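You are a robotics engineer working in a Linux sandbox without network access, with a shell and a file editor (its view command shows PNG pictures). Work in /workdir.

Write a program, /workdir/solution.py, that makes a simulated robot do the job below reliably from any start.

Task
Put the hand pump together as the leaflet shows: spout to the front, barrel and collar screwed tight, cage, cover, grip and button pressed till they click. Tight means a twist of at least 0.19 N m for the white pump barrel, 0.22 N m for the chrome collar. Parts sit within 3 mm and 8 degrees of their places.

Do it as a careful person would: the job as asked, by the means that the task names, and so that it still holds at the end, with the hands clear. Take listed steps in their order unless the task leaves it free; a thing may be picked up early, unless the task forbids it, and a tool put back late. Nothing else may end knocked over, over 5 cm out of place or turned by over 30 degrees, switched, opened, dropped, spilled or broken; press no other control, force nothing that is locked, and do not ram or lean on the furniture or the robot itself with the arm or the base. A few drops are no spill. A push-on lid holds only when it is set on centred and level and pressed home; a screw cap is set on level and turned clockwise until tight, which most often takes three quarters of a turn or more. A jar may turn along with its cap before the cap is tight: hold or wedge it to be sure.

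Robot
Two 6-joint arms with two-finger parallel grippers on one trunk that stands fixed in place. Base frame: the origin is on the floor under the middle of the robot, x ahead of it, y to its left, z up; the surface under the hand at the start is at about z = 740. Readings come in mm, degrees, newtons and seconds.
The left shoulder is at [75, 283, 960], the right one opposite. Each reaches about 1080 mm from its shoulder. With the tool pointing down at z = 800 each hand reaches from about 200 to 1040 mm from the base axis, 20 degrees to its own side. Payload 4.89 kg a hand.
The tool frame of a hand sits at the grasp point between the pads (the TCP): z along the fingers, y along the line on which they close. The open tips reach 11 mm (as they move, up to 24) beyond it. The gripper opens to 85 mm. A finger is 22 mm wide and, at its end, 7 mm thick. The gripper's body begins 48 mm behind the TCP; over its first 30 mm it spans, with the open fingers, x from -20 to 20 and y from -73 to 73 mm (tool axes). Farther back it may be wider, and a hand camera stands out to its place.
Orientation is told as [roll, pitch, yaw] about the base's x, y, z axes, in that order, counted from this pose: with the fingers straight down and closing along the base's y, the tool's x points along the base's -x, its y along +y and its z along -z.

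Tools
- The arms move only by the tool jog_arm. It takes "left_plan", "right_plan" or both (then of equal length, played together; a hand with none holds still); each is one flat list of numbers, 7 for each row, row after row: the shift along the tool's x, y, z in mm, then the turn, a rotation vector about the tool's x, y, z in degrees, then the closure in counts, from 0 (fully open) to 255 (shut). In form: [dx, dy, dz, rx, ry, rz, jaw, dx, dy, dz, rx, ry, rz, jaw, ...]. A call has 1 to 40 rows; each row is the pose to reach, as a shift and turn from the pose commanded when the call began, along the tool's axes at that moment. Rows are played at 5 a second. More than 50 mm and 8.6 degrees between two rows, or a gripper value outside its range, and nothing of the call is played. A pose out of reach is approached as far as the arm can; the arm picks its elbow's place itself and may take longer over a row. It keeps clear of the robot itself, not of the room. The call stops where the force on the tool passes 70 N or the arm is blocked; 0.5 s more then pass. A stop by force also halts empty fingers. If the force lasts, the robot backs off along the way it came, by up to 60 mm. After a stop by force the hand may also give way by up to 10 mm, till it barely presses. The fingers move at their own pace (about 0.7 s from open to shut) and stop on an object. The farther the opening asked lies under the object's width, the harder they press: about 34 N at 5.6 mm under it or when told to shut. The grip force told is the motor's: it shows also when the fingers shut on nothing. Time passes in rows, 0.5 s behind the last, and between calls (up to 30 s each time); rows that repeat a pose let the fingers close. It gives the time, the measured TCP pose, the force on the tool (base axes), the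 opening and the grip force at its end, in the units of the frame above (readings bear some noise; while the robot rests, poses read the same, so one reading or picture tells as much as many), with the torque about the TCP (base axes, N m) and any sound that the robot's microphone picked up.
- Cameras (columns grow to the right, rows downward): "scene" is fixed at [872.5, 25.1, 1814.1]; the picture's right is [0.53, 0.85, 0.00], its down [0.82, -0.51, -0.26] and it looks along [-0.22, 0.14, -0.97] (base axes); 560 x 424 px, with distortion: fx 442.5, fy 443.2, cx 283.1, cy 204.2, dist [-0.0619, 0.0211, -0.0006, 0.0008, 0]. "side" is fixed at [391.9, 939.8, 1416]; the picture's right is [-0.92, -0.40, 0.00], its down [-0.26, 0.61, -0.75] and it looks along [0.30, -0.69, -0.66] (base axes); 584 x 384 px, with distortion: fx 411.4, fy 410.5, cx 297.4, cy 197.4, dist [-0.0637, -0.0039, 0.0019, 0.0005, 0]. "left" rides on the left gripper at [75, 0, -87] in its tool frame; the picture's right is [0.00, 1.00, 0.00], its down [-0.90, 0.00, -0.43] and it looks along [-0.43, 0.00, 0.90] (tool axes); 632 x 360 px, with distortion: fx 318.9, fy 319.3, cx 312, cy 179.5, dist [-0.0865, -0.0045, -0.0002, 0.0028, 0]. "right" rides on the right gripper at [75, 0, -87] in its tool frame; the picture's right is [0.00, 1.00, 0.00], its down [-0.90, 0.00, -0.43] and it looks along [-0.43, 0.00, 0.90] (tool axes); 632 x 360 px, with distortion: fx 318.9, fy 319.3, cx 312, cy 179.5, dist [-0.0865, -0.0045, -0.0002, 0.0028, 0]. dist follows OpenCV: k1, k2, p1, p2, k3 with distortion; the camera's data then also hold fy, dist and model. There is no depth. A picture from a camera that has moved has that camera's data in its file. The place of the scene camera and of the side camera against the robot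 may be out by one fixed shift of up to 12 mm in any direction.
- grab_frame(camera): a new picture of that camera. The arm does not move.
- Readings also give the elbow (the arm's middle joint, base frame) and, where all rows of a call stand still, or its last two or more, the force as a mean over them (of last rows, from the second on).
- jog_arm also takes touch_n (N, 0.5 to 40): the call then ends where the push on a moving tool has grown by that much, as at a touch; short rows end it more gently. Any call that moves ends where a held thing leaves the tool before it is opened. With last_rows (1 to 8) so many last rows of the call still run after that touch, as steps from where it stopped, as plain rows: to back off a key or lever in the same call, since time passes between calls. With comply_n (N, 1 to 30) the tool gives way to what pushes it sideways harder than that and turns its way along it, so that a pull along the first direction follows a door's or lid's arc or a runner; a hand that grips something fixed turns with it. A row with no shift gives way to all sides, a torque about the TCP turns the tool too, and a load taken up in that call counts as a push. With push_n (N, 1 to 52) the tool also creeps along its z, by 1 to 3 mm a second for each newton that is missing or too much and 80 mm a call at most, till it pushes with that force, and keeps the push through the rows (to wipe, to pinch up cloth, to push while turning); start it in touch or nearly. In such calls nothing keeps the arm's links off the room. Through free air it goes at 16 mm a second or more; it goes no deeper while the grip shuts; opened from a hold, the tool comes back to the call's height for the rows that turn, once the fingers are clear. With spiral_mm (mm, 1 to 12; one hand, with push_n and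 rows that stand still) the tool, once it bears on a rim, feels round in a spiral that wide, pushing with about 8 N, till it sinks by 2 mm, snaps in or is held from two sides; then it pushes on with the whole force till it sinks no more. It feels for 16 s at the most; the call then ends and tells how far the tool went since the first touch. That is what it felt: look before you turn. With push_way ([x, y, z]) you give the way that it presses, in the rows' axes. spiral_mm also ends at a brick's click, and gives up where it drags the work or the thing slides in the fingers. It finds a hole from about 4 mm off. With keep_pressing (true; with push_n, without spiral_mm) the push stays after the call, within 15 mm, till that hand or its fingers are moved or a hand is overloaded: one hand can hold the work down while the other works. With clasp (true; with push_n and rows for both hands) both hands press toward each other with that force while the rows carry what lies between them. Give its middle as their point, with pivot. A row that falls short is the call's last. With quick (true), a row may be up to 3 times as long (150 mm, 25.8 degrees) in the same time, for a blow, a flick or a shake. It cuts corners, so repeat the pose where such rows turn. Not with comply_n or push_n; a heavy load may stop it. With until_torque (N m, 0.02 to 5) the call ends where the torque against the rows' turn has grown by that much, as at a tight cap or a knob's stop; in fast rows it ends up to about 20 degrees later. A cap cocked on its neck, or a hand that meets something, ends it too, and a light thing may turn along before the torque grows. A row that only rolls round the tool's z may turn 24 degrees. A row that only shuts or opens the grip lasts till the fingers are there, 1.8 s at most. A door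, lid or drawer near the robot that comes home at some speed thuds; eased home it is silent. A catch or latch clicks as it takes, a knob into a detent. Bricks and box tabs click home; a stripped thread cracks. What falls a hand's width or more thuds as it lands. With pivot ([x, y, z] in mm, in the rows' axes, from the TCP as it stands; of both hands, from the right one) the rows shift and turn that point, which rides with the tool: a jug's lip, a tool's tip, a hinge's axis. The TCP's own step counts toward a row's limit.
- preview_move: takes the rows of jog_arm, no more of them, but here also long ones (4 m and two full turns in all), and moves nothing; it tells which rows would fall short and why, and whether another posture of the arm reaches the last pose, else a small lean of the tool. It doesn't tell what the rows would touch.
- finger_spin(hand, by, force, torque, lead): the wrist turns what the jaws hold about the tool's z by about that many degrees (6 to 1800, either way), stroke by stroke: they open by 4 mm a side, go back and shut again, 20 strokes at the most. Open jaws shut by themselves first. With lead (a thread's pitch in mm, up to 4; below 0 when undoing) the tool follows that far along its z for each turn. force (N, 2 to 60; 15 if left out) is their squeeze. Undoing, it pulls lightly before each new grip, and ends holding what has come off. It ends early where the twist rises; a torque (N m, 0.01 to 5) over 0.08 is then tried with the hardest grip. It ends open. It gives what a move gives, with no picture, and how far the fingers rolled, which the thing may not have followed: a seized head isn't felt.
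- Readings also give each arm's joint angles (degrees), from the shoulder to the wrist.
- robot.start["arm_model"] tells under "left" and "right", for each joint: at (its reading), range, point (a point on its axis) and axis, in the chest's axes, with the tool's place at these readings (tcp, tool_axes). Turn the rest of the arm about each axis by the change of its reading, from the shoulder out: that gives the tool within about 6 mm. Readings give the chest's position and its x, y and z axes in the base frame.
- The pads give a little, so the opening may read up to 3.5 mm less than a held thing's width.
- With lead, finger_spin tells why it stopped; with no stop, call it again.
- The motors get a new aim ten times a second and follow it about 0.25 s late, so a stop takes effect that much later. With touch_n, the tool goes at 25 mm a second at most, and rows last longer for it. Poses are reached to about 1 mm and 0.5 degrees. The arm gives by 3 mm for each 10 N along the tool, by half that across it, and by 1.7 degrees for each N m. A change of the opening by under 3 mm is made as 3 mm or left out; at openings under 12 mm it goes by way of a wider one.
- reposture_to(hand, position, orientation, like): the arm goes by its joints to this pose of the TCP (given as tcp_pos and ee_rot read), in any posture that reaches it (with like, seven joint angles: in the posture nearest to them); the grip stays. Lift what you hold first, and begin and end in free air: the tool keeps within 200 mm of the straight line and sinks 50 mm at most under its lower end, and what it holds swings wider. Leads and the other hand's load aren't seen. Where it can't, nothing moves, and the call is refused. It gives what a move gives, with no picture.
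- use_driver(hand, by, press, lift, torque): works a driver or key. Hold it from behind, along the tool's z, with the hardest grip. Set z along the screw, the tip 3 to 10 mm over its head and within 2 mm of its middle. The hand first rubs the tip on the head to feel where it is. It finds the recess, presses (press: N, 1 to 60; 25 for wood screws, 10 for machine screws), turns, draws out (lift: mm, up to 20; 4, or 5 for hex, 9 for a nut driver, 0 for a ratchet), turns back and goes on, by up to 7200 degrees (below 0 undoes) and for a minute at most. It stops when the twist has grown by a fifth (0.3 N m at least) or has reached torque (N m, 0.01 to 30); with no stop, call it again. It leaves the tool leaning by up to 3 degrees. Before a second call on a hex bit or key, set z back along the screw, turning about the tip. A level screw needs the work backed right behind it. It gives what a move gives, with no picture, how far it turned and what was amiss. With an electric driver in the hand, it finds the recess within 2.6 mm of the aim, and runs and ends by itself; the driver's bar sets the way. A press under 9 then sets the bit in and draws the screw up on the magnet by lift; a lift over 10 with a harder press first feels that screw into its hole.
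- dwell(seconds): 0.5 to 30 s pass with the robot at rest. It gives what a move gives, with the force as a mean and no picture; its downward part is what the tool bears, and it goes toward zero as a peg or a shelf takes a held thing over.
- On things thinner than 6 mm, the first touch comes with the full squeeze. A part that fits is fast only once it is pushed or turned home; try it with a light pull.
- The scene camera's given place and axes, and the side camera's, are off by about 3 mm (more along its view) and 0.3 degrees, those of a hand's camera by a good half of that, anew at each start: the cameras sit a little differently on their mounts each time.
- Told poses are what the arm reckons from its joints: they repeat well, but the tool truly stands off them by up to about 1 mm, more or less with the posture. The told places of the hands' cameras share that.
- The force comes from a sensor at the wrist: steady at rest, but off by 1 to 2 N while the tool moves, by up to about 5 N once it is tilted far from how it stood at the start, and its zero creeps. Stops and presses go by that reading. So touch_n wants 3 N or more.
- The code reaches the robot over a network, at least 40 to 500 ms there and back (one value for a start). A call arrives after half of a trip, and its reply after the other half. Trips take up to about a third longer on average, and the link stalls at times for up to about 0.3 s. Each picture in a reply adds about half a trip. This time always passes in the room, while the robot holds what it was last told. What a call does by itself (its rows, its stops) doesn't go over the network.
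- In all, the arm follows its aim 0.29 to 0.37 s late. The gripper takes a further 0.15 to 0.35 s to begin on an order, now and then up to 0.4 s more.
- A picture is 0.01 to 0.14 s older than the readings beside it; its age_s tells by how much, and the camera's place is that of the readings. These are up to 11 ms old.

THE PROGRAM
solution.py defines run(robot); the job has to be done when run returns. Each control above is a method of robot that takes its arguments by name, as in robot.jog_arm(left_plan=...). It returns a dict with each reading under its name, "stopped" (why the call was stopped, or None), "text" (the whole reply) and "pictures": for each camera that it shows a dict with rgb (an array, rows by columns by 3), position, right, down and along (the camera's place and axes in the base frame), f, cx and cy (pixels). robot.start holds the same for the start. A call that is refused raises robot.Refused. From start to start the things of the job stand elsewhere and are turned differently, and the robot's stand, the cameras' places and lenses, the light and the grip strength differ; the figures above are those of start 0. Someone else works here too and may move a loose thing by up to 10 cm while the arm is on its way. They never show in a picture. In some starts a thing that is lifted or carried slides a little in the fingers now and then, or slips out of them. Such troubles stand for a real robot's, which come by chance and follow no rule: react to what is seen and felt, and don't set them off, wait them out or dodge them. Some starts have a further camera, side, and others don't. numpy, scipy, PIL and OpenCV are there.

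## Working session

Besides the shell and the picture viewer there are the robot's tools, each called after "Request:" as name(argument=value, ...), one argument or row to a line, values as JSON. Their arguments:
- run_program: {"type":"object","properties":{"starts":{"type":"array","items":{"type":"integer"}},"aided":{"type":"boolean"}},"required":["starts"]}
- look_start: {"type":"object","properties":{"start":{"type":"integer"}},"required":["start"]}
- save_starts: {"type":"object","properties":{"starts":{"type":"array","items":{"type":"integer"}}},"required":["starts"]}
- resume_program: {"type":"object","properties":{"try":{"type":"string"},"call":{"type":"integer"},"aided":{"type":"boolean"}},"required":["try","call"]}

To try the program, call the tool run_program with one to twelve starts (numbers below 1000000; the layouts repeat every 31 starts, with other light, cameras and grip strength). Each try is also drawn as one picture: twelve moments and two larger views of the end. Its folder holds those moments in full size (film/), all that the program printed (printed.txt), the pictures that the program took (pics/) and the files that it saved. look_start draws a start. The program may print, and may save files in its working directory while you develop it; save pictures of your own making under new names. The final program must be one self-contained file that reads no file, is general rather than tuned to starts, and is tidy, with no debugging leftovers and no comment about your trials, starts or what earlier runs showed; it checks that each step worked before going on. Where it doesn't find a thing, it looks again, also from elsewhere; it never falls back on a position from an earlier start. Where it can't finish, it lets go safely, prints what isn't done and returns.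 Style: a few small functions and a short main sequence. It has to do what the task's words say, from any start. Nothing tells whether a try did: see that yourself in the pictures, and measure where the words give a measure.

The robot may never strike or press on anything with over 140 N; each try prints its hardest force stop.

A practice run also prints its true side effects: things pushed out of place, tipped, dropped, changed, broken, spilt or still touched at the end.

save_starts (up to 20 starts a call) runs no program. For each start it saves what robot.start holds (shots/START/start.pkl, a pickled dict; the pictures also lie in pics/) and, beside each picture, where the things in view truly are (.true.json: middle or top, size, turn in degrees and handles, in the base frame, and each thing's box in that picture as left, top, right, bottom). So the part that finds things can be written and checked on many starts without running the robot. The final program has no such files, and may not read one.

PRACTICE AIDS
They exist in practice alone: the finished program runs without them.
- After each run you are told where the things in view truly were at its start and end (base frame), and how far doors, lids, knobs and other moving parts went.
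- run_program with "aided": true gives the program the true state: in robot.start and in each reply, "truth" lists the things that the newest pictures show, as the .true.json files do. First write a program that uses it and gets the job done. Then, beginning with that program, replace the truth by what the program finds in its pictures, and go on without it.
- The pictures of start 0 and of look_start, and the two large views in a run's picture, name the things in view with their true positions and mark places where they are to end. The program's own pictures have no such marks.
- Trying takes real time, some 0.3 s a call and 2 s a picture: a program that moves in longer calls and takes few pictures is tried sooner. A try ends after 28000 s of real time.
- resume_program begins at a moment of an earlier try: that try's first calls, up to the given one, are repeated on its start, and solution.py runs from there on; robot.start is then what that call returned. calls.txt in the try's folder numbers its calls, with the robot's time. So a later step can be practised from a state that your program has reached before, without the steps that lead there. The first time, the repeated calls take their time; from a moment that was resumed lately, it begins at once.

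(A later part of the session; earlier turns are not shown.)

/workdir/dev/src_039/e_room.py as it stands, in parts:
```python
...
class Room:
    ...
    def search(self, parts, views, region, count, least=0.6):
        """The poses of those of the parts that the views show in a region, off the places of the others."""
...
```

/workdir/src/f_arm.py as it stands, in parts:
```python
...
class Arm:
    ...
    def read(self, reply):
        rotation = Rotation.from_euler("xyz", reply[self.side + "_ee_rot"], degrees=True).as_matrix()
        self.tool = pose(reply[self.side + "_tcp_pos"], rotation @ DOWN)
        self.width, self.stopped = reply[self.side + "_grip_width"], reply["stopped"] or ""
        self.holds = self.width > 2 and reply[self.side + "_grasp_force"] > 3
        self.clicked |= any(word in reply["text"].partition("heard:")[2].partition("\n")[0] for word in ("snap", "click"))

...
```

```bash
cd /workdir; cat src/b_models.py; cat dev/debug.py; cat dev/brief.sh dev/ed.py dev/mock.py
```

```text
# ---------------------------------------------------------------- the things of the job

BOARD_COLOUR, WOOD, GREY, BLUE, GREEN, YELLOW, ORANGE, RED, UNSEEN = range(9)
HUES = np.array([(0, 0), (0.5, -0.33), (0.24, 0.02), (-0.1, 0.5), (-0.3, -0.4), (0.33, -0.75), (0.8, -0.55), (1.0, -0.05)])


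ANY, BLACK, MATT, WHITE, CHROME = (-3, 3), (-3, -0.55), (-0.5, 0.25), (0.0, 3), (-0.5, 3)
SPOUT_SEAT, GASKET_WALL = 55.0, 24.3


@dataclasses.dataclass(eq=False)
class Part:
    """A pump part. Its frame has the origin at its foot and z up, as it sits in the pump."""

    name: str
    colour: int
    shade: tuple  # how light it is beside the board (natural logarithm, least and most)
    shape: Shape
    width: float  # the opening of the fingers that hold it
    hold: tuple  # lowest and highest z of the stretch that they may take
    tips: float  # z of their tips while it is fitted
    seat: float  # height of its foot over the table when it is home
    proud: float  # how much higher it may stand when it is let go
    straddle: float = 0  # the opening of the fingers that push it home
    top: float = 0  # z at which they push, if that is not its very top
    twist: float = 0  # N m, if it is screwed on
    clicks: bool = False

    def __post_init__(self):
        self.coloured = Shape(self.shape.bodies[0]) if self.colour == ORANGE else self.shape
        self.thin = self.shape.height < 6
        self.top = self.top or np.ceil(self.shape.height)


BALL = Part("ball", BLUE, ANY, Shape(Sphere(7.9)), 16, (7, 9), 4.3, 61, 2.5, top=15.5)
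CAGE = Part("cage", YELLOW, ANY, Shape(Tube(9.5, 13.1, 0, 19), Tube(0, 13.1, 19, 21.3)), 26, (1, 22), 6, 60, 3, top=21.6, clicks=True)
BARREL = Part("barrel", GREY, WHITE, Shape(Tube(14.5, 20, 0, 40), Tube(14.5, 27, 40, 45), Tube(14.5, 20, 45, 90)),
              39.5, (47, 90), 62, 50, 8, straddle=26, twist=0.45)
GASKET = Part("gasket", GREY, BLACK, Shape(Tube(20.8, 27.5, 0, 4)), 7, (0, 4), 0.4, 95, 48, straddle=46)
SPOUT = Part("spout", GREY, CHROME, Shape(Tube(21.5, 28, 0, 28), Tube(5, 7.5, 28, 36, SPOUT_SEAT),
                                          Hull([(x, i * y, z) for x, y in ((23.5, 15), (97, 8.5)) for i in (-1, 1) for z in (0, 28)])),
             56, (0, 28), 10, 99, 3, straddle=44, top=28)
PLUNGER = Part("plunger", ORANGE, ANY, Shape(Tube(0, 13.3, 0, 10), Tube(0, 6, 10, 98)), 12, (30, 98), 72, 82, 3)
BUSH = Part("bush", GREY, MATT, Shape(Tube(6.6, 14.2, 0, 6.8), Tube(6.6, 18.5, 6.8, 15.6)), 36.7, (6.5, 16), 8.8, 133, 9, straddle=16)
SEAL = Part("seal", RED, ANY, Shape(Tube(6.5, 12.5, 0, 5)), 25, (0, 5), 0.4, 149, 33, straddle=15)
COLLAR = Part("collar", GREY, CHROME, Shape(Tube(20.5, 24, 0, 28), Tube(6.8, 24, 28, 34)),
              48, (0, 34), 14, 127, 8.5, straddle=20, twist=0.45)
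VALVE = Part("valve", GREEN, ANY, Shape(Tube(0, 4.3, 0, 7), Tube(0, 6.5, 7, 16.1), Tube(0, 5.1, 16.1, 17.6)), 13, (7, 17), 9.5, 127, 7)
COVER = Part("cover", GREY, CHROME, Shape(Tube(9, 11.9, 0, 19), Tube(0, 11.8, 19, 21.6), Tube(0, 10.5, 21.6, 23)),
             24, (0, 23), 9, 127, 7, clicks=True)
GRIP = Part("grip", GREY, BLACK, Shape(Tube(6.3, 23.3, 0, 12), Tube(0, 23.3, 12, 15), Tube(16.5, 23.3, 15, 20)),
            46.5, (0, 20), 5, 168, 9, top=14, clicks=True)
BUTTON = Part("button", GREY, MATT, Shape(Tube(0, 15.7, 0, 13.6)), 32, (0, 14), 7, 182.2, 7, clicks=True)
PARTS = (BALL, CAGE, BARREL, GASKET, SPOUT, PLUNGER, BUSH, SEAL, COLLAR, VALVE, COVER, GRIP, BUTTON)

BLOCK = Shape(box((-42, 42), (-60, 60), (0, 20)))
NECK = Shape(Tube(0, 20, 40, 50), Tube(0, 14, 50, 60), Tube(6.2, 9, 60, 64))
NUT = Shape(Hull([(23.1 * np.cos(a), 23.1 * np.sin(a), z) for a in np.arange(6) * np.pi / 3 for z in (20, 40)]),
            box((-6, 6), (-41, -20), (26, 38)))
BASE = Shape(*BLOCK.bodies, *NUT.bodies, *NECK.bodies)

BOARD = Shape(box((-150, 150), (-125, 125), (0, 8)))
NESTS = [(Shape(Tube(inner, outer, 8, top)), np.array([x, y, 0])) for x, y, inner, outer, top in
         ((-105, -80, 4.5, 8, 16), (-105, 80, 4.5, 8, 16), (-35, 80, 14, 17.5, 16), (100, -80, 13.5, 17.5, 20))]
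NESTS += [(Shape(box(xs, (y - 2.5, y + 2.5), (8, 16))), np.zeros(3)) for xs, ys in
          (((-50, -20), (-9, 9)), ((20, 50), (-13, 2.5)), ((70, 130), (45, 85))) for y in ys]
LEAFLET = Shape(Hull([(x, y, z) for x, z in ((0, 0), (0, 4), (187, 265), (193, 261), (193, 0)) for y in (-210, 210)]))


def tip_reach(width):
    """How far the finger tips stand beyond the TCP."""
    return np.sqrt(57.5 ** 2 - (width / 2 - 5.5) ** 2) - 33.2


def fingers(width):
    """The fingers and their links in the tool frame."""
    pad = [(11, 0, 0), (11, 7.5, 0), (11, 0, 38), (11, 7.5, 38)]
    back = [(8, 7, 6), (8, 10.5, 14), (8, 7, 38), (8, 13, 38)]
    link = [(19.5, 1, 39), (19.5, 12, 39), (14, 29, 46), (14, 31, 55), (19.5, 31, 90),
            (19.5, 7 - width / 2, 90), (14, 68 - width / 2, 97)]
    return Shape(*[Hull([(i * x, side * (width / 2 + y), tip_reach(width) - behind) for x, y, behind in piece for i in (-1, 1)])
                   for piece in (pad, back, link) for side in (-1, 1)])
import pickle, time, traceback, base64, zlib
np.set_printoptions(precision=1, suppress=True, linewidth=200)
_NAMES = {'blue valve ball':'ball','black gasket':'gasket','chrome spout':'spout','green outlet valve':'valve','orange plunger':'plunger','grey guide bush':'bush','red rod seal':'seal','yellow ball cage':'cage','white pump barrel':'barrel','chrome valve cover':'cover','chrome collar':'collar','black ribbed grip':'grip','grey grip button':'button'}
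_S = dict(n=0, t=0.0, truth={}, views=[], snaps={}, last='')
_log = open('log.txt', 'w')
def _say(*a):
    print(f"[{_S['n']} {_S['t']:.0f}s]", *a, file=_log, flush=True)
class _Spy:
    def __init__(s, robot):
        s.robot, s.start, s.Refused = robot, robot.start, robot.Refused
        s.note(robot.start)
    def note(s, r):
        _S['t'] = r.get('t', _S['t'])
        for t in r.get('truth') or []:
            _S['truth'][_NAMES.get(t['name'], t['name'])] = t
    def __getattr__(s, name):
        def call(**kw):
            _S['n'] += 1; _S['last'] = name
            try: r = getattr(s.robot, name)(**kw)
            except s.Refused as e:
                _say('REFUSED', name, e, kw); raise
            s.note(r)
            if name == 'grab_frame':
                _S['pic'] = dict(r['pictures'][kw['camera']]); _S['pic']['rgb'] = cv2.imencode('.png', _S['pic']['rgb'])[1]
            else:
                side = kw.get('hand') or ('left' if 'left_plan' in kw else 'right')
                opts = {k: v for k, v in kw.items() if 'plan' not in k and k != 'hand'}
                extra = [l for l in r['text'].split('\n') if any(w in l for w in ('heard', 'reach', 'spiral', 'sank', 'felt', 'rolled'))]
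                _say('     .', name[:3], side[0], len(kw.get(side + '_plan', [])) // 7, opts or '', np.array(r[side + '_tcp_pos']), np.array(r[side + '_ee_rot']), 'F', np.array(r[side + '_contact_force']), 'w', r[side + '_grip_width'], r[side + '_grasp_force'], (r['stopped'] or '')[:110], *extra)
            return r
        return call
def _err(part, T):
    t = _S['truth'].get(part.name)
    c = carry(T, part.shape.middle)
    return f"{part.name} at {c} tilt {tilt(T):.1f}" + (f" err {c - t['centre']} true tilt {t['tilt']}" if t else '')
def _state(arms):
    room = arms[0].room
    return dict(board=room.board, base=room.base, leaflet=room.leaflet, table=room.table, tops=room.tops,
                fixtures=[([b.corners if isinstance(b, Hull) else (b.inner, b.outer, b.low, b.high) for b in sh.bodies], U) for sh, U in room.fixtures],
                parts={p.name: U for p, U in room.parts.items()}, fitted=[p.name for p in room.fitted],
                arms=[dict(mount=a.camera.mount, tint=a.camera.tint, aim=a.aim, opening=a.opening, load=a.load and (a.load[0].name, a.load[1])) for a in arms])
def _restore(arms, d):
    room = arms[0].room; P = {p.name: p for p in PARTS}
    room.board = d.get('board')
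    room.base, room.leaflet, room.table, room.tops = d['base'], d['leaflet'], d['table'], d['tops']
    room.fixtures = [(Shape(*[Tube(*b) if isinstance(b, tuple) else Hull(b) for b in bs]), U) for bs, U in d['fixtures']]
    room.parts = {P[k]: U for k, U in d['parts'].items()}; room.fitted = [P[k] for k in d['fitted']]
    for a, e in zip(arms, d['arms']):
        a.camera.mount, a.camera.tint, a.aim, a.opening = e['mount'], e['tint'], e['aim'], e['opening']
        a.load = e['load'] and (P[e['load'][0]], e['load'][1])
def _wrap(name, before=None, after=None):
    if name not in globals(): return
    f = globals()[name]
    def g(*a, **k):
        if before: before(*a, **k)
        try: r = f(*a, **k)
        except (Trouble, Lost) as e:
            if not hasattr(e, 'told'):
                e.told = True; _say('!! TROUBLE', e, [x.name for x in traceback.extract_tb(e.__traceback__) if x.name != 'g'])
            raise
        if after: after(r, *a, **k)
        return r
    globals()[name] = g
def _look(self, _f=Arm.look):
    v = _f(self)
    _S['views'].append(dict(n=_S['n'], pic=_S['pic'], side=self.side, tool=self.tool, width=self.width, mount=self.camera.mount, tint=self.camera.tint, truth=dict(_S['truth']),
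                            parts={p.name: U for p, U in self.room.parts.items()}, load=self.load and (self.load[0].name, self.load[1]), by=[x.name for x in traceback.extract_stack() if x.name != 'g'][-2]))
    return v
Arm.look = _look
def _snap(arms, part):
    _S['snaps'][_S['n']] = _state(arms); _say('==== INSTALL', part.name, 'last', _S['last']); _dump()
def _dump():
    pickle.dump(dict(views=_S['views'], snaps=_S['snaps']), open('rec.pkl', 'wb'))
_wrap('install', _snap)
_wrap('survey', None, lambda r, arms, *a: _say('survey found', len(arms[0].room.parts)))
_wrap('get_bearings', None, lambda r, arms, *a: (_say('bearings', *['\n      ' + _err(p, T) for p, T in arms[0].room.parts.items()]), _S['snaps'].update({_S['n']: _state(arms)})))
_wrap('sight_in', None, lambda r, arm, *a: _say('axis', arm.side, r[:3, 3].round(2).tolist(), 'yaw %.2f' % departure(r, np.eye(4))[5], 'mount', departure(arm.camera.mount, CAMERA).round(2).tolist()))
_wrap('locate', None, lambda r, arms, part, *a: _say('located', _err(part, arms[0].room.parts[part])))
_wrap('examine', None, lambda r, part, *a: _say('  examine %.2f' % r[0], _err(part, r[1])))
_wrap('sight_spout', None, lambda r, arms: _say('spout yaw %.1f' % r, 'seat', carry(arms[0].room.parts[SPOUT], [SPOUT_SEAT, 0, 0]), _S['truth'].get('spout', {}).get('yaw')))
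_wrap('make_room'); _wrap('fetch'); _wrap('move')
def _review(self, views, _f=Room.review):
    old = dict(self.parts); _f(self, views)
    for p, T in self.parts.items():
        if T is not old.get(p): _say('REVIEW moved', _err(p, T))
Room.review = _review
_wrap('pick', lambda arm, part, grasp, *a: _say('pick', arm.side, part.name, 'lean %.0f tool tilt %.0f' % (180 - tilt(grasp), 180 - tilt(arm.room.parts[part] @ grasp)), grasp[:3, 3]))
_wrap('check_hold', lambda arm, *a: _S.update(held=arm.load[1]), lambda r, arm, *a: _say('  hold', _err(arm.load[0], arm.tool @ arm.load[1]), 'changed', departure(arm.load[1], _S['held'])))
_wrap('set_down', lambda arm, place: _say('set_down', arm.side, place[:3, 3], 'tilt %.0f' % tilt(place)))
_wrap('seat', lambda arm, part: _say('seat', part.name), lambda r, arm, part: _say('seated', part.name, arm.load and departure(arm.tool @ arm.load[1], arm.room.home(part))[:3]))
_wrap('tighten', lambda arm, part: _say('tighten', part.name))
_wrap('push_home', None, lambda r, arm, part: _say('PUSHED', part.name, '%.1f' % arm.room.standoff(part), 'clicked', arm.clicked))
_wrap('recover', lambda arm: _say('recover', arm.side))
RESUME = None
ONLY = None
_run = run
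def run(robot):
    robot = _Spy(robot)
    try:
        if RESUME:
            n, d = pickle.loads(zlib.decompress(base64.b64decode(RESUME))); _S['n'] = n
            globals()['get_bearings'] = lambda arms: _restore(arms, d)
            if d['fitted']: globals()['make_room'] = lambda arms: None
            globals()['install'] = (lambda f: lambda arms, part: None if part in arms[0].room.fitted else f(arms, part))(install)
        if ONLY:
            def stop(arms, part, f=install):
                if PARTS.index(part) > [p.name for p in PARTS].index(ONLY): raise SystemExit
                f(arms, part)
            globals()['install'] = stop
        _run(robot)
    except SystemExit:
        pass
    except BaseException:
        _say(traceback.format_exc()); raise
    finally:
        _say('END cpu', round(time.process_time())); _dump()
#!/bin/sh
# brief.sh RUNPREFIX : key lines
for d in runs/$1*; do echo "== $d"; grep -E 'TROUBLE|REVIEW|REFUSED|Traceback|Error|survey found|spout yaw|END' $d/log.txt | cut -c1-170; echo "   pushed:" $(grep PUSHED $d/log.txt | awk '{printf "%s:%s%s ", $4,$5,($7=="True"?"c":"")}'); done
import glob
def sub(f,a,b):
    f,=glob.glob('/workdir/src/'+f+'*'); s=open(f).read(); assert s.count(a)==1,(f,s.count(a),a); open(f,'w').write(s.replace(a,b))
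import resource
exec(open('/workdir/dev/mocklib.py').read())
for s in (range(int(sys.argv[1]),31,2) if len(sys.argv)==2 else map(int,sys.argv[2:])):
    t0=time.time(); room,robot,arms=setup(s)
    out=[]; LOGS.clear(); make_room(arms); out+=["EARLY:"+",".join(LOGS)]*bool(LOGS)
    for p in PARTS:
        LOGS.clear(); T0=room.parts[p]
        try:
            install(arms,p)
            if p.twist: tighten(arms[0],p)
        except Trouble as e:
            LOGS.append(f'!!{e} in {[f.name for f in traceback.extract_tb(e.__traceback__)][2:-2]} {T0[:3,3]} t{tilt(T0):.0f}'); room.parts[p]=room.home(p); room.fitted.append(p)
            for a in arms: a.load=None; a.aim=a.tool=robot.T[a.side]=a.rest.copy(); robot.hold[a.side]=0
        if len(LOGS)>1 or '!!' in LOGS[0]: out.append(p.name+':'+','.join(x for x in LOGS if x!="l0/0"))
    print(s,f'{robot.t:.0f}s cpu{time.time()-t0:.0f} mem{resource.getrusage(0).ru_maxrss>>10}',*out,flush=True)
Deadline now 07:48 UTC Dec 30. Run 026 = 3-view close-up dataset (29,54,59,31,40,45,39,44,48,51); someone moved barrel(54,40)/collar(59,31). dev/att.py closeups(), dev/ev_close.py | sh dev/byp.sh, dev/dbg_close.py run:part
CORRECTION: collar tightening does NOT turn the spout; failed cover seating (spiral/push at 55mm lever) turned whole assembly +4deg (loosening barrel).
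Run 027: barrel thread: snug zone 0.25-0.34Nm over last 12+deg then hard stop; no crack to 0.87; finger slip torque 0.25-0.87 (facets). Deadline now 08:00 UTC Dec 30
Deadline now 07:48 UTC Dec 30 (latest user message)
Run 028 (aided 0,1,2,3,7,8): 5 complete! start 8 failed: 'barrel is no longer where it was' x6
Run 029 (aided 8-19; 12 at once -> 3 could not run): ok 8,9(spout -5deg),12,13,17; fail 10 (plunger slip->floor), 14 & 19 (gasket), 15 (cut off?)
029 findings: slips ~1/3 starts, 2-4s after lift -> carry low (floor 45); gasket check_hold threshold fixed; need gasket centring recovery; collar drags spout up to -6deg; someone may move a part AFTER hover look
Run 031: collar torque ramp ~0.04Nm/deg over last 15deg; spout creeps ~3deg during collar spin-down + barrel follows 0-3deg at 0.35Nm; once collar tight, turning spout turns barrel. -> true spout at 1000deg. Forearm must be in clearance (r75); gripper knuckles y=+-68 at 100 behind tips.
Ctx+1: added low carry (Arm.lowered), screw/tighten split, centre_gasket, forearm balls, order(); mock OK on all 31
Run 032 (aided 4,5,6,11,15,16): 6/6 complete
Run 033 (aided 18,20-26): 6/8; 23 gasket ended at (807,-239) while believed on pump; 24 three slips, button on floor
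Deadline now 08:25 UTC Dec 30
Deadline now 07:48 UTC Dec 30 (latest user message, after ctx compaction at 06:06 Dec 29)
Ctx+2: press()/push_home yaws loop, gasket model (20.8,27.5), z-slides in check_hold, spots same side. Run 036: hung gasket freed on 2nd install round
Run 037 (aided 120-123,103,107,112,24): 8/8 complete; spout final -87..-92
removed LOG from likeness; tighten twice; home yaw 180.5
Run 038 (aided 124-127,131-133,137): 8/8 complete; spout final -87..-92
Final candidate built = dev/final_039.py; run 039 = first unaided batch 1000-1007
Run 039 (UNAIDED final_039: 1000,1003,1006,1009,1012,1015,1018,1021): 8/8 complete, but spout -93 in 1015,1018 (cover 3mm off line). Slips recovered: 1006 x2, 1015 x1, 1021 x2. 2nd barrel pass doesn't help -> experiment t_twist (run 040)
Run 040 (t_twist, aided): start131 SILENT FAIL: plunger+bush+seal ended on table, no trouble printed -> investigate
```

```bash
cd /workdir; grep -h "TW" runs/040_*/log.txt | cut -c1-600; ls runs | tail -20; cat src/e_room.py
```

```text
[143 378s] TW barrel before 3
[147 409s] TW barrel spun True -94
[159 420s] TW barrel grip -0.01 -94 -0.7:0.34:-95 -1.8:0.33:-96 -2.5:0.63:-96 open -96
[347 914s] TW collar before -96/26/-89
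[351 937s] TW collar spun True -96/-83/-89
[371 954s] TW collar grip -0.01 -96/-83/-89 -0.5:0.30:-96/-83/-89 -2.0:0.22:-96/-83/-89 -3.5:0.09:-96/-83/-89 -4.6:0.06:-96/-83/-89 -6.0:0.04:-96/-83/-89 -6.4:0.34:-96/-83/-89 -7.5:0.54:-96/-83/-90 open -96/-83/-89
[125 330s] TW barrel before -4
[129 352s] TW barrel spun True -102
[137 362s] TW barrel grip 0.01 -102 -0.1:0.61:-102 open -102
[332 865s] TW collar before -102/26/-90
[336 888s] TW collar spun True -102/-86/-90
[344 898s] TW collar grip -0.01 -102/-86/-90 -0.4:0.49:-102/-87/-90 open -102/-86/-90
[164 457s] TW barrel before 145
[168 480s] TW barrel spun True 43
[176 492s] TW barrel grip 0.00 43 -0.1:0.58:43 open 43
[368 1027s] TW collar before 43/135/-90
[372 1062s] TW collar spun True 43/-103/-90
[380 1073s] TW collar grip 0.02 43/-103/-90 -0.4:0.61:43/-104/-91 open 43/-104/-91
[154 455s] TW barrel before -9
[158 480s] TW barrel spun True -110
[172 497s] TW barrel grip 0.01 -110 -0.9:0.35:-111 -1.9:0.35:-111 -3.5:0.21:-111 -4.1:0.51:-111 open -111
[397 1138s] TW collar before -111/46/-89
[401 1162s] TW collar spun True -110/-72/-89
[409 1175s] TW collar grip 0.01 -110/-72/-89 -0.8:0.41:-111/-73/-89 open -111/-73/-89
[145 396s] TW barrel before 32
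[149 419s] TW barrel spun True -68
[159 431s] TW barrel grip 0.00 -68 -0.5:0.44:-69 -0.8:0.96:-69 open -69
[349 938s] TW collar before -69/-136/-90
[353 960s] TW collar spun True -69/100/-90
[367 974s] TW collar grip -0.01 -69/100/-90 -1.0:-0.01:-69/100/-90 -2.0:-0.03:-69/100/-90 -2.6:0.39:-69/100/-90 -3.5:0.57:-69/100/-90 open -69/100/-90
[182 498s] TW barrel before -11
[186 522s] TW barrel spun True -112
[204 543s] TW barrel grip 0.00 -112 -0.4:0.33:-112 -1.7:0.31:-112 -3.2:0.29:-112 -4.2:0.27:-112 -5.2:0.31:-112 -6.1:0.65:-112 open -112
[393 1069s] TW collar before -112/25/-89
[397 1093s] TW collar spun True -112/-86/-89
[405 1105s] TW collar grip -0.01 -112/-86/-89 -0.2:0.41:-112/-86/-89 open -112/-86/-89
038_start126
038_start127
038_start131
038_start132
038_start133
038_start137
039_start1000
039_start1003
039_start1006
039_start1009
039_start1012
039_start1015
039_start1018
039_start1021
040_start1012
040_start1015
040_start1018
040_start126
040_start131
040_start24


# ---------------------------------------------------------------- the room

class Room:
    """What stands where."""

    def __init__(self):
        self.base = self.board = self.leaflet = self.table = self.tops = None
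        self.fixtures, self.parts, self.fitted = [], {}, []
        self.false_leads, self.failed_grasps = [], []

    def furnish(self, views):
        """Finds the table and what stands on it besides the pump's parts."""
        board, others = find_boards(views)
        table, half = find_table(views)
        self.leaflet = find_leaflet(views)
        self.table = np.all(abs(into(table, level(AREA, TABLE))[..., :2]) < half + 2, -1)
        self.fixtures = [(Shape(box((half[0] + 5, half[0] + 200), (-900, 900), (0, 900))), table), (LEAFLET, self.leaflet)]
        for T, (x, y) in others:
            self.table &= ((AREA[..., 1] - T[1, 3]) * np.sign(board[1, 3] - T[1, 3]) > y + 3) | (abs(AREA[..., 0] - T[0, 3]) > x + 15)
            self.fixtures.append((Shape(box((-x, x), (-y, y), (0, 8)), box((20 - x, x - 20), (20 - y, y - 20), (8, 55))), T))
        if self.base is None:
            self.base, board = calibrate([BASE, BOARD], [find_base(views, self.table), board], views, (4, 3, 2, 2))
        self.board = board
        self.fixtures += [(BOARD, board)] + [(shape, board @ pose(at)) for shape, at in NESTS]
        self.tops = 8 * sum(self.distance(level(AREA, TABLE + z), 1, PARTS) < 0 for z in (6, 14))

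    def study(self, views):
        """Notes what stands where, from views of the whole table."""
        for view in views:
            view.label()
        self.furnish(views)
        views = [self.hide(view) for view in views]
        self.parts = {part: self.parts[part] for part in self.fitted}
        for count, least in ((3, 0.6), (6, 0)):
            self.parts.update(self.search([part for part in PARTS if part not in self.parts], views, self.table, count, least))

    def hide(self, view):
        """Leaves the leaflet and the pump out of a view's colours."""
        if self.base is not None:
            pump = [(NUT, self.base), (NECK, self.base)] + [(part.shape, self.parts[part]) for part in self.fitted]
            for shape, T in [(LEAFLET, self.leaflet)] + pump:
                view.seen[view.cover(shape, T, 3)] = UNSEEN
        return view

    def distance(self, P, horizon, without=()):
        """How far points are from the nearest thing, up to a horizon."""
        flat = P.reshape(-1, 3)
        nearest, low, high = np.minimum(flat[:, 2] - TABLE, horizon), flat.min(0), flat.max(0)
        things = self.fixtures + [(BASE, self.base)] * (self.base is not None)
        for shape, T in things + [(part.shape, T) for part, T in self.parts.items() if part not in without]:
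            corners = carry(T, shape.corners)
            least, most = corners.min(0) - horizon - 1, corners.max(0) + horizon + 1
            if np.all(least < high) and np.all(most > low):
                near = np.all((flat > least) & (flat < most), 1)
                nearest[near] = np.minimum(nearest[near], shape.distance(into(T, flat[near])))
        return nearest.reshape(P.shape[:-1])

    def search(self, parts, views, region, count, least=0.6):
        """The poses of those of the parts that the views show in a region, off the places of the others."""
        region = region & self.table
        for other, T in self.parts.items():
            if other not in parts:
                region[region] = other.shape.distance(into(T, level(AREA[region], carry(T, other.shape.middle)[2]))) > 2
        rests = {lift: region & grown(self.tops == lift, 12) for lift in (0, 8, 16)}
        found = candidates(parts, views, rests, count) if parts and region.any() else []
        return assign([(score - self.doubt(part, T), part, T) for score, part, T in found], least)

    def doubt(self, part, T):
        """How much it speaks against a pose that a close look has failed to find the part there."""
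        return 0.5 * sum(other is part and norm(carry(T, part.shape.middle) - place) < 20 for other, place in self.false_leads)

    def around(self, part, radius):
        return norm(AREA - carry(self.parts[part], part.coloured.middle)[:2]) < radius

    def inspect(self, part, views):
        """Whether close views show a part about where it was; notes its pose if so."""
        lifts = np.unique(self.tops[self.around(part, part.shape.radius + 4)])
        guesses = [self.parts[part], *self.search([part], views, self.around(part, 25), 2).values()]
        score, T = max((examine(part, T, views, lifts) for T in guesses), key=lambda option: option[0])
        twin = {BUSH: BUTTON, BUTTON: BUSH}.get(part)
        if twin in self.loose() and examine(twin, T, views, lifts)[0] > max(score, 0.3):
            self.parts[part], self.parts[twin] = self.parts[twin], T
            return False
        if score > 0.25:
            self.parts[part] = T
        else:
            self.false_leads.append((part, carry(self.parts[part], part.shape.middle)))
        return score > 0.25

    def review(self, views):
        """Follows loose parts that the views show to have left their places."""
        for part in self.loose():
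            T = self.parts[part]
            near = [view for view in views if np.all(view.colours(carry(T, part.shape.corners)) != UNSEEN)]
            if near and likeness(part, T, near) < -0.3:
                self.parts.update(self.search([part], views, self.around(part, 125), 3, 1.5))

    def loose(self):
        return [part for part in self.parts if part not in self.fitted]

    def top(self, T):
        """The height over the table of the lowest top round a place."""
        return self.tops[norm(AREA - T[:2, 3]) < 40].min(initial=8)

    def home(self, part):
        """The pose of a part in the finished pump."""
        T = shifted(self.base, part.seat * UP)
        if part in (VALVE, COVER):
            T[:2, 3] = carry(self.parts[SPOUT], [SPOUT_SEAT, 0, 0])[:2]
        return T @ pose([0, 0, 0], about("z", 180.5 * (part is SPOUT)))

    def standoff(self, part):
        """How high a part stands over its place on the pump; infinite if it is elsewhere."""
        off = self.parts.get(part, np.eye(4))[:3, 3] - self.home(part)[:3, 3]
        return off[2] if norm(off[:2]) < 12 and off[2] > -10 else np.inf

    def threaded(self, part):
        return part.twist and self.standoff(part) < part.proud

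    def drop(self, part):
        """Notes that a part has fallen onto the table from where it was."""
        self.parts[part] = rested(part, carry(self.parts[part], part.shape.middle)[:2], np.eye(3), 0)

    def entry(self, part):
        """The height of the top of the pump over which a part has to go."""
        home = self.home(part)
        under = [other for other in self.fitted if norm(self.parts[other][:2, 3] - home[:2, 3]) < 10]
        return max([self.parts[other][2, 3] + other.shape.height for other in under] + [home[2, 3] + 8])

    def crowded(self, xy):
        """Whether the finished pump would leave the hand no room over some places."""
        spout = self.home(SPOUT)
        return SPOUT.shape.distance(into(spout, level(xy, spout[2, 3] + 10))) < 58

    def spots(self, part, arms):
        """Free level places that the arms reach, for setting a part down, best first."""
        taken = np.any([self.distance(level(AREA, TABLE + self.tops + z), 1, [part]) < 0.9 for z in (2, 12, 24)], 0)
        free = np.maximum(*[depth(self.table & ~taken & (self.tops == lift)) for lift in (0, 8)])
        worth = np.minimum(free - 0.6 * part.shape.radius, 45) - 1e3 * (free < 0.6 * part.shape.radius + 8)
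        across = (AREA[..., 1] > self.base[1, 3]) != (self.parts[part][1, 3] > self.base[1, 3])
        worth -= 1e3 * grown(self.crowded(AREA), 10) + norm(AREA - self.parts[part][:2, 3]) / 20 + 2 * len(self.fitted) * across
        for arm in arms:
            worth -= np.abs(norm(AREA - arm.pan[:2]) - 680) ** 2 / 1200 + 1e3 * (norm(AREA - arm.pan[:2]) > 880)
        worth += np.minimum(self.distance(level(AREA, TABLE + 90), 90, [part]), 90) / 4
        found = peaks(worth, level(AREA, TABLE + self.tops), 8)
        return np.reshape([spot for score, spot in found if score > -500], (-1, 3))
```

```bash
cd /workdir; awk '/INSTALL seal/,/INSTALL collar/' runs/040_start131/log.txt | cut -c1-230; echo; awk '/INSTALL seal/,/INSTALL collar/' runs/040_start126/log.txt | cut -c1-230 | tail -22
```

```text
[281 718s] ==== INSTALL seal last jog_arm
[282 720s]      . jog l 11  [656.3  -5.  811.9] [ 0.3  0.2 45.1] F [ 0.  -0.1  0.2] w 84.7 0.1 
[284 727s]      . jog l 25  [655.9  -4.8 842.5] [ -0.1   0.1 -90.2] F [ 0.3 -0.1  0.1] w 84.7 0.0 
[286 732s]      . jog l 24  [622.6  18.8 799.2] [-29.2 -22.1  20.6] F [-0.9  0.4  0.8] w 84.7 0.2 
[287 732s]   examine 0.81 seal at [656.9  -5.8 742.5] tilt 0.0 err [-0.1  0.2  0.5] true tilt 0
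[287 732s]   examine 0.81 seal at [656.7  -5.8 742.5] tilt 0.0 err [-0.3  0.2  0.5] true tilt 0
[287 732s] located seal at [656.7  -5.8 742.5] tilt 0.0 err [-0.3  0.2  0.5] true tilt 0
[287 732s] pick left seal lean 0 tool tilt 0 [ 0.   0.  24.3]
[288 738s]      . jog l 14  [656.6  -5.3 814. ] [0.  0.1 0.2] F [ 0.  -0.4  0.3] w 36.1 0.0 
[290 739s]      . jog l 2  [656.6  -5.7 789.4] [0.  0.1 0.2] F [0.5 0.1 0.2] w 36.1 0.1 
[291 741s]      . jog l 6 {'touch_n': 4} [656.6  -5.9 764.8] [0.  0.1 0.2] F [0.6 0.4 0.2] w 36.1 0.0 stopped in row 6 (left hand): the force on the tool changed by as much as was asked; the commanded pose now li
[292 744s]      . jog l 1  [656.4  -5.9 765.1] [0.  0.1 0.2] F [0.1 0.1 0.1] w 18.5 16.2 
[293 746s]      . jog l 4  [657.1  -6.  799.5] [0.  0.1 0.2] F [ 0.3  0.4 -1.2] w 18.7 13.7 
[293 746s] seat seal
[294 751s]      . jog l 19  [743.5  80.  967.2] [0.  0.1 0.2] F [ 0.  -0.4 -0.5] w 18.7 13.3 
[295 751s]   hold seal at [744.   80.  944.6] tilt 0.0 err [-0.   0.  -0.4] true tilt 0 changed [0. 0. 0. 0. 0. 0.]
[296 752s]      . jog l 3  [743.7  79.9 950. ] [0.  0.1 0.2] F [-0.4  0.1 -0.3] w 18.7 13.6 
[297 754s]      . jog l 13 {'touch_n': 5} [743.8  79.9 944.3] [0.  0.1 0.2] F [-0.4  0.4  0.2] w 18.7 13.6 stopped in row 5 (left hand): the force on the tool changed by as much as was asked; the commanded pose now li
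[297 754s] seated seal [ 0.  -0.2 30.2]
[298 755s]      . jog l 1  [743.8  79.9 944.3] [0.  0.1 0.2] F [-0.4  0.3  0.1] w 33.2 0.1 
[299 757s]      . jog l 3  [743.7  80.1 984.7] [0.  0.1 0.2] F [ 0.3 -0.1 -1. ] w 33.2 0.1 
[300 758s]      . jog l 3  [744.4  80.5 964.3] [ 0.   0.1 -0.3] F [-0.1  0.4  0.2] w 15.2 0.1 
[301 759s]      . jog l 2  [744.2  80.3 952.2] [ 0.   0.1 -0.3] F [0.3 0.5 0.4] w 15.2 0.1 
[302 762s]      . jog l 13 {'touch_n': 7} [744.5  79.4 928.6] [ 0.   0.1 -0.3] F [-0.1 -0.4 -0.8] w 16.5 3.8 stopped in row 10 (left hand): the force on the tool changed by as much as was asked; the commanded pose now l
[303 764s]      . jog l 6 {'touch_n': 7} [744.3  79.4 920. ] [ 0.   0.1 -0.3] F [-0.1 -1.  -0.8] w 16.5 4.2 stopped in row 6 (left hand): the force on the tool changed by as much as was asked; the commanded pose now li
[304 765s]      . jog l 3 {'touch_n': 7} [744.2  79.6 916. ] [-0.1  0.  -0.3] F [ 0.4 -0.8  3.3] w 16.1 3.2 
[305 767s]      . jog l 3  [744.5  80.3 961.9] [-0.2  0.1  0.2] F [ 0.  -0.5 -1.5] w 16.5 3.1 
[305 767s] PUSHED seal -2.3 clicked False
[305 767s] ==== INSTALL collar last jog_arm

[338 926s]   examine 0.79 seal at [639.8   5.5 742.5] tilt 0.0 err [-0.2 -0.5  0.5] true tilt 0
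[338 926s] located seal at [639.8   5.5 742.5] tilt 0.0 err [-0.2 -0.5  0.5] true tilt 0
[338 926s] pick left seal lean 0 tool tilt 0 [ 0.   0.  24.3]
[339 932s]      . jog l 16  [639.7   5.8 813.9] [  0.    0.1 -18.1] F [-0.3  0.8  0.6] w 35.6 0.0 
[341 934s]      . jog l 2  [640.    5.5 789.4] [  0.    0.1 -18.1] F [-0.4  0.5  0.2] w 35.6 0.1 
[342 937s]      . jog l 6 {'touch_n': 4} [639.4   5.5 763.5] [  0.    0.  -18.1] F [-0.4  0.8  2.5] w 35.6 0.0 
[343 939s]      . jog l 1  [639.7   5.4 764.3] [  0.   -0.1 -18.1] F [-0.6  0.4  6.3] w 20.5 11.9 
[344 941s]      . jog l 4  [639.5   5.9 796.9] [  0.    0.  -18.1] F [-0.7  0.3 -0.7] w 20.5 12.1 
[344 941s] seat seal
[345 946s]      . jog l 20  [793.7  79.6 966.1] [-0.1 -0.1 -0.2] F [-0.5  0.8 -0.1] w 20.5 11.5 
[346 946s]   hold seal at [793.5  79.6 944.3] tilt 0.1 err [-0.5 -0.4  0.3] true tilt 0 changed [0. 0. 0. 0. 0. 0.]
[347 948s]      . jog l 3  [793.3  79.6 948.8] [-0.1  0.  -0.2] F [-0.1  0.8  0.3] w 20.5 11.7 
[348 952s]      . jog l 13 {'touch_n': 5} [794.4  80.1 913.2] [ 0.   0.  -0.2] F [-0.3  0.6  1.2] w 24.8 31.8 stopped in row 13 (left hand): the force on the tool changed by as much as was asked; the commanded pose now l
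[348 952s] seated seal [ 0.2  0.2 -0.1]
[349 953s]      . jog l 1  [794.4  80.1 913.1] [-0.1  0.  -0.2] F [-0.4  0.6  0.2] w 33.5 0.0 
[350 955s]      . jog l 3  [794.4  80.1 952.8] [-0.1  0.  -0.2] F [-0.2  1.2 -0.2] w 33.5 0.1 
[351 957s]      . jog l 3  [793.5  80.3 964.2] [-0.1  0.  -0.2] F [ 0.   0.8 -0.3] w 14.8 0.0 
[352 958s]      . jog l 2  [793.6  80.3 952.5] [-0.1  0.  -0.2] F [-0.1  1.8  0.7] w 14.8 0.0 
[353 962s]      . jog l 13 {'touch_n': 7} [794.2  80.2 918.5] [0.2 0.  0.1] F [-0.4  1.1  1.1] w 14.8 0.0 stopped in row 13 (left hand): the force on the tool changed by as much as was asked; the commanded pose now l
[354 964s]      . jog l 3  [794.   80.  964.2] [0.2 0.  0.1] F [-0.6  0.5  0.2] w 14.8 0.0 
[354 964s] PUSHED seal 0.2 clicked False
[354 964s] ==== INSTALL collar last jog_arm
```

```bash
cd /workdir; python3 - <<'E'
import re,glob
# all straddled presses: width and grip force at the bottom
for d in sorted(glob.glob('runs/03[2-8]_*')+glob.glob('runs/040_*')):
    try: L=open(d+'/log.txt').read().split('\n')
    except: continue
    out=[]
    for i,l in enumerate(L):
        m=re.search(r'PUSHED (seal|bush|collar|spout|gasket|barrel) (\S+)',l)
        if m:
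            # previous two calls
            ws=[]
            j=i-1
            while len(ws)<3 and j>0:
                mm=re.search(r" w (\S+) (\S+)",L[j])
                if mm: ws.append((float(mm[1]),float(mm[2])))
                j-=1
            out.append(f"{m[1][:3]}{m[2]}:{ws[1][0]}/{ws[1][1]}")
    print(d[5:],*out)
E
```

```text
032_start11 bar0.7:26.0/0.0 gas0.4:44.0/0.2 spo0.0:44.4/0.2 bus0.4:15.5/0.1 sea0.1:15.3/0.0 col0.7:20.4/0.1
032_start15 bar1.7:25.5/0.0 gas0.8:44.4/0.2 spo0.7:44.0/0.1 bus1.0:15.6/0.1 sea0.8:14.7/0.2 col1.4:19.6/0.0
032_start16 bar0.9:25.6/0.1 gas0.1:44.0/0.1 spo0.1:44.0/0.1 bus0.1:16.0/0.1 sea0.0:15.2/0.0 col0.8:19.6/0.1
032_start4 bar0.8:26.1/0.2 gas0.1:43.7/0.1 spo0.2:44.1/0.2 bus0.2:16.0/0.0 sea0.2:14.8/0.1 col0.7:19.9/0.0
032_start5 bar0.7:26.0/0.1 gas0.2:44.5/0.0 spo0.2:43.9/0.1 bus0.3:16.1/0.2 sea0.1:15.1/0.2 col0.8:20.0/0.1
032_start6 bar1.0:25.6/0.5 gas0.2:44.8/0.1 spo0.3:44.5/0.2 bus0.3:16.4/0.1 sea0.4:14.8/0.0 col1.1:20.3/0.0
033_start18 bar1.3:26.0/0.1 gas-0.2:44.5/0.0 spo-0.1:43.9/0.1 bus-0.2:16.0/0.0 sea-0.2:15.6/0.0 col0.6:20.4/0.2
033_start20 bar0.1:25.6/0.1 gas-0.6:44.4/0.2 spo-0.8:44.4/0.1 bus-0.6:15.6/0.0 sea-0.8:15.6/0.0 col-0.2:20.4/0.1
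033_start21 bar1.0:25.7/0.0 gas0.4:44.8/0.0 spo0.4:44.0/0.2 bus0.5:15.7/0.1 sea0.4:14.9/0.1 col1.0:20.5/0.1
033_start22 bar0.7:26.2/0.1 gas0.0:44.4/0.4 spo0.1:44.4/0.3 bus-0.1:16.4/0.0 sea0.1:14.3/0.1 col0.6:20.3/0.1
033_start23 bar0.7:26.4/0.0 gas43.4:43.6/0.0 gas42.8:43.9/0.1 gas42.9:43.6/0.0 gas42.7:43.9/0.1 gas42.9:43.6/0.2 gas41.7:44.5/1.3
033_start24 bar0.7:25.9/0.2 gas0.0:44.8/0.1 spo-0.1:44.1/0.1 bus0.1:16.4/0.0 sea0.2:14.7/0.0 col0.6:19.9/0.1
033_start25 bar0.4:26.1/0.2 gas-0.3:43.6/0.2 spo-0.5:44.6/0.1 bus-0.3:15.8/0.7 sea-0.5:14.5/0.0 col0.3:20.5/0.0
033_start26 bar1.3:25.9/0.3 gas0.5:44.5/0.0 spo0.5:43.5/0.5 bus0.5:16.3/0.0 sea0.6:15.4/0.0 col1.3:20.5/0.1
034_start23
035_start23
036_start23 gas41.7:46.0/0.4 gas0.1:46.0/0.1 spo0.1:44.5/0.2
037_start103 bar0.8:25.5/0.1 gas0.4:45.5/0.5 spo0.3:43.5/0.2 bus0.1:16.5/0.1 sea0.1:15.2/0.1 col1.0:20.0/0.1
037_start107 bar0.6:26.5/0.4 gas0.3:45.5/0.0 spo0.3:43.9/0.1 bus0.2:15.7/0.1 sea0.0:14.8/0.0 col0.7:19.6/0.0
037_start112 bar0.6:25.6/0.2 gas0.2:46.4/0.0 spo-0.1:44.4/0.0 bus-0.2:16.0/0.1 sea-0.1:15.2/0.1 col0.4:19.6/0.1
037_start120 bar0.5:26.0/0.1 gas-0.1:46.4/0.3 spo-0.3:44.0/0.6 bus-0.3:15.6/0.1 sea-0.1:15.1/0.0 col0.5:20.1/0.1
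037_start121 bar0.7:25.6/0.1 gas0.0:45.6/0.6 spo0.0:43.9/0.2 bus0.1:16.3/0.1 sea0.2:15.6/0.1 col0.7:19.9/0.0
037_start122 bar0.4:26.4/0.0 gas-0.3:46.3/0.3 spo-0.1:43.9/0.5 bus-0.2:16.1/0.0 sea-0.1:15.1/0.0 col0.4:20.4/0.1
037_start123 bar0.4:25.5/0.1 gas-0.3:45.9/0.1 spo-0.2:44.0/0.5 bus-0.0:15.9/0.1 sea-0.1:15.2/0.3 col0.5:20.4/0.2
037_start24 bar0.9:25.9/0.1 gas0.2:45.8/0.0 spo0.0:44.1/0.0 bus0.1:16.4/0.1 sea-0.1:14.3/0.0 col0.6:20.3/0.0
038_start124 bar-0.2:26.5/0.1 gas-0.8:46.0/0.1 spo-0.6:44.8/0.0 bus-0.7:16.5/0.0 sea-0.8:15.2/0.0 col-0.4:20.5/0.0
038_start125 bar-0.1:25.5/0.1 gas-0.8:45.9/0.5 spo-0.7:44.4/0.8 bus-0.7:16.3/0.0 sea-0.8:15.2/0.0 col-0.1:19.6/0.1
038_start126 bar1.4:25.9/0.0 gas0.2:46.4/0.3 spo0.3:43.9/0.4 bus0.2:15.8/0.2 sea0.3:15.1/0.1 col0.7:20.2/0.0
038_start127 bar0.6:25.9/0.4 gas-0.1:46.1/0.3 spo0.1:44.3/0.0 bus-0.0:15.8/0.1 sea-0.1:14.8/0.1 col0.5:20.5/0.2
038_start131 bar0.4:26.0/0.0 gas-0.2:46.4/0.0 spo0.0:44.4/0.6 bus-0.2:16.1/0.2 sea-0.1:14.3/0.1 col0.5:20.0/0.0
038_start132 bar0.7:26.0/0.4 gas0.1:46.4/0.4 spo0.1:44.1/0.3 bus0.1:15.5/0.5 sea0.0:14.7/0.1 col0.8:20.4/0.0
038_start133 bar0.4:25.6/0.0 gas-0.2:46.4/0.6 spo-0.1:43.9/0.6 bus-0.2:15.6/0.1 sea-0.4:14.8/0.5 col0.2:20.4/0.0
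038_start137 bar0.6:26.5/0.0 gas-0.4:46.4/0.0 spo-0.3:44.5/0.4 bus-0.0:16.0/0.0 sea-0.1:14.8/0.1 col0.5:20.0/0.1
040_start1012 bar1.1:25.5/0.0 gas0.7:46.0/0.3 spo0.5:43.9/0.4 bus0.8:16.1/0.0 sea0.4:14.7/0.1 col0.9:20.5/0.0
040_start1015 bar0.4:25.6/0.7 gas-0.4:46.0/0.7 spo-0.3:44.0/0.4 bus-0.3:16.4/0.1 sea-0.4:15.2/0.0 col0.5:20.0/0.2
040_start1018 bar0.7:25.5/0.0 gas0.4:45.5/0.2 spo0.0:43.9/0.2 bus0.2:16.4/0.0 sea0.1:15.1/0.1 col1.4:20.0/0.1
040_start126 bar0.8:26.3/0.1 gas0.2:46.1/0.0 spo0.1:44.3/0.1 bus0.3:16.6/0.1 sea0.2:14.8/0.0 col0.6:20.9/0.0
040_start131 bar0.5:26.4/0.2 gas-0.3:46.4/0.3 spo-0.3:44.4/0.5 bus0.2:16.5/0.0 sea-2.3:16.1/3.2 col0.7:20.5/0.1
040_start24 bar0.9:25.5/0.4 gas0.0:45.8/0.2 spo0.1:44.1/0.4 bus0.1:16.1/0.1 sea-0.1:14.7/0.1 col0.8:20.3/0.1
```

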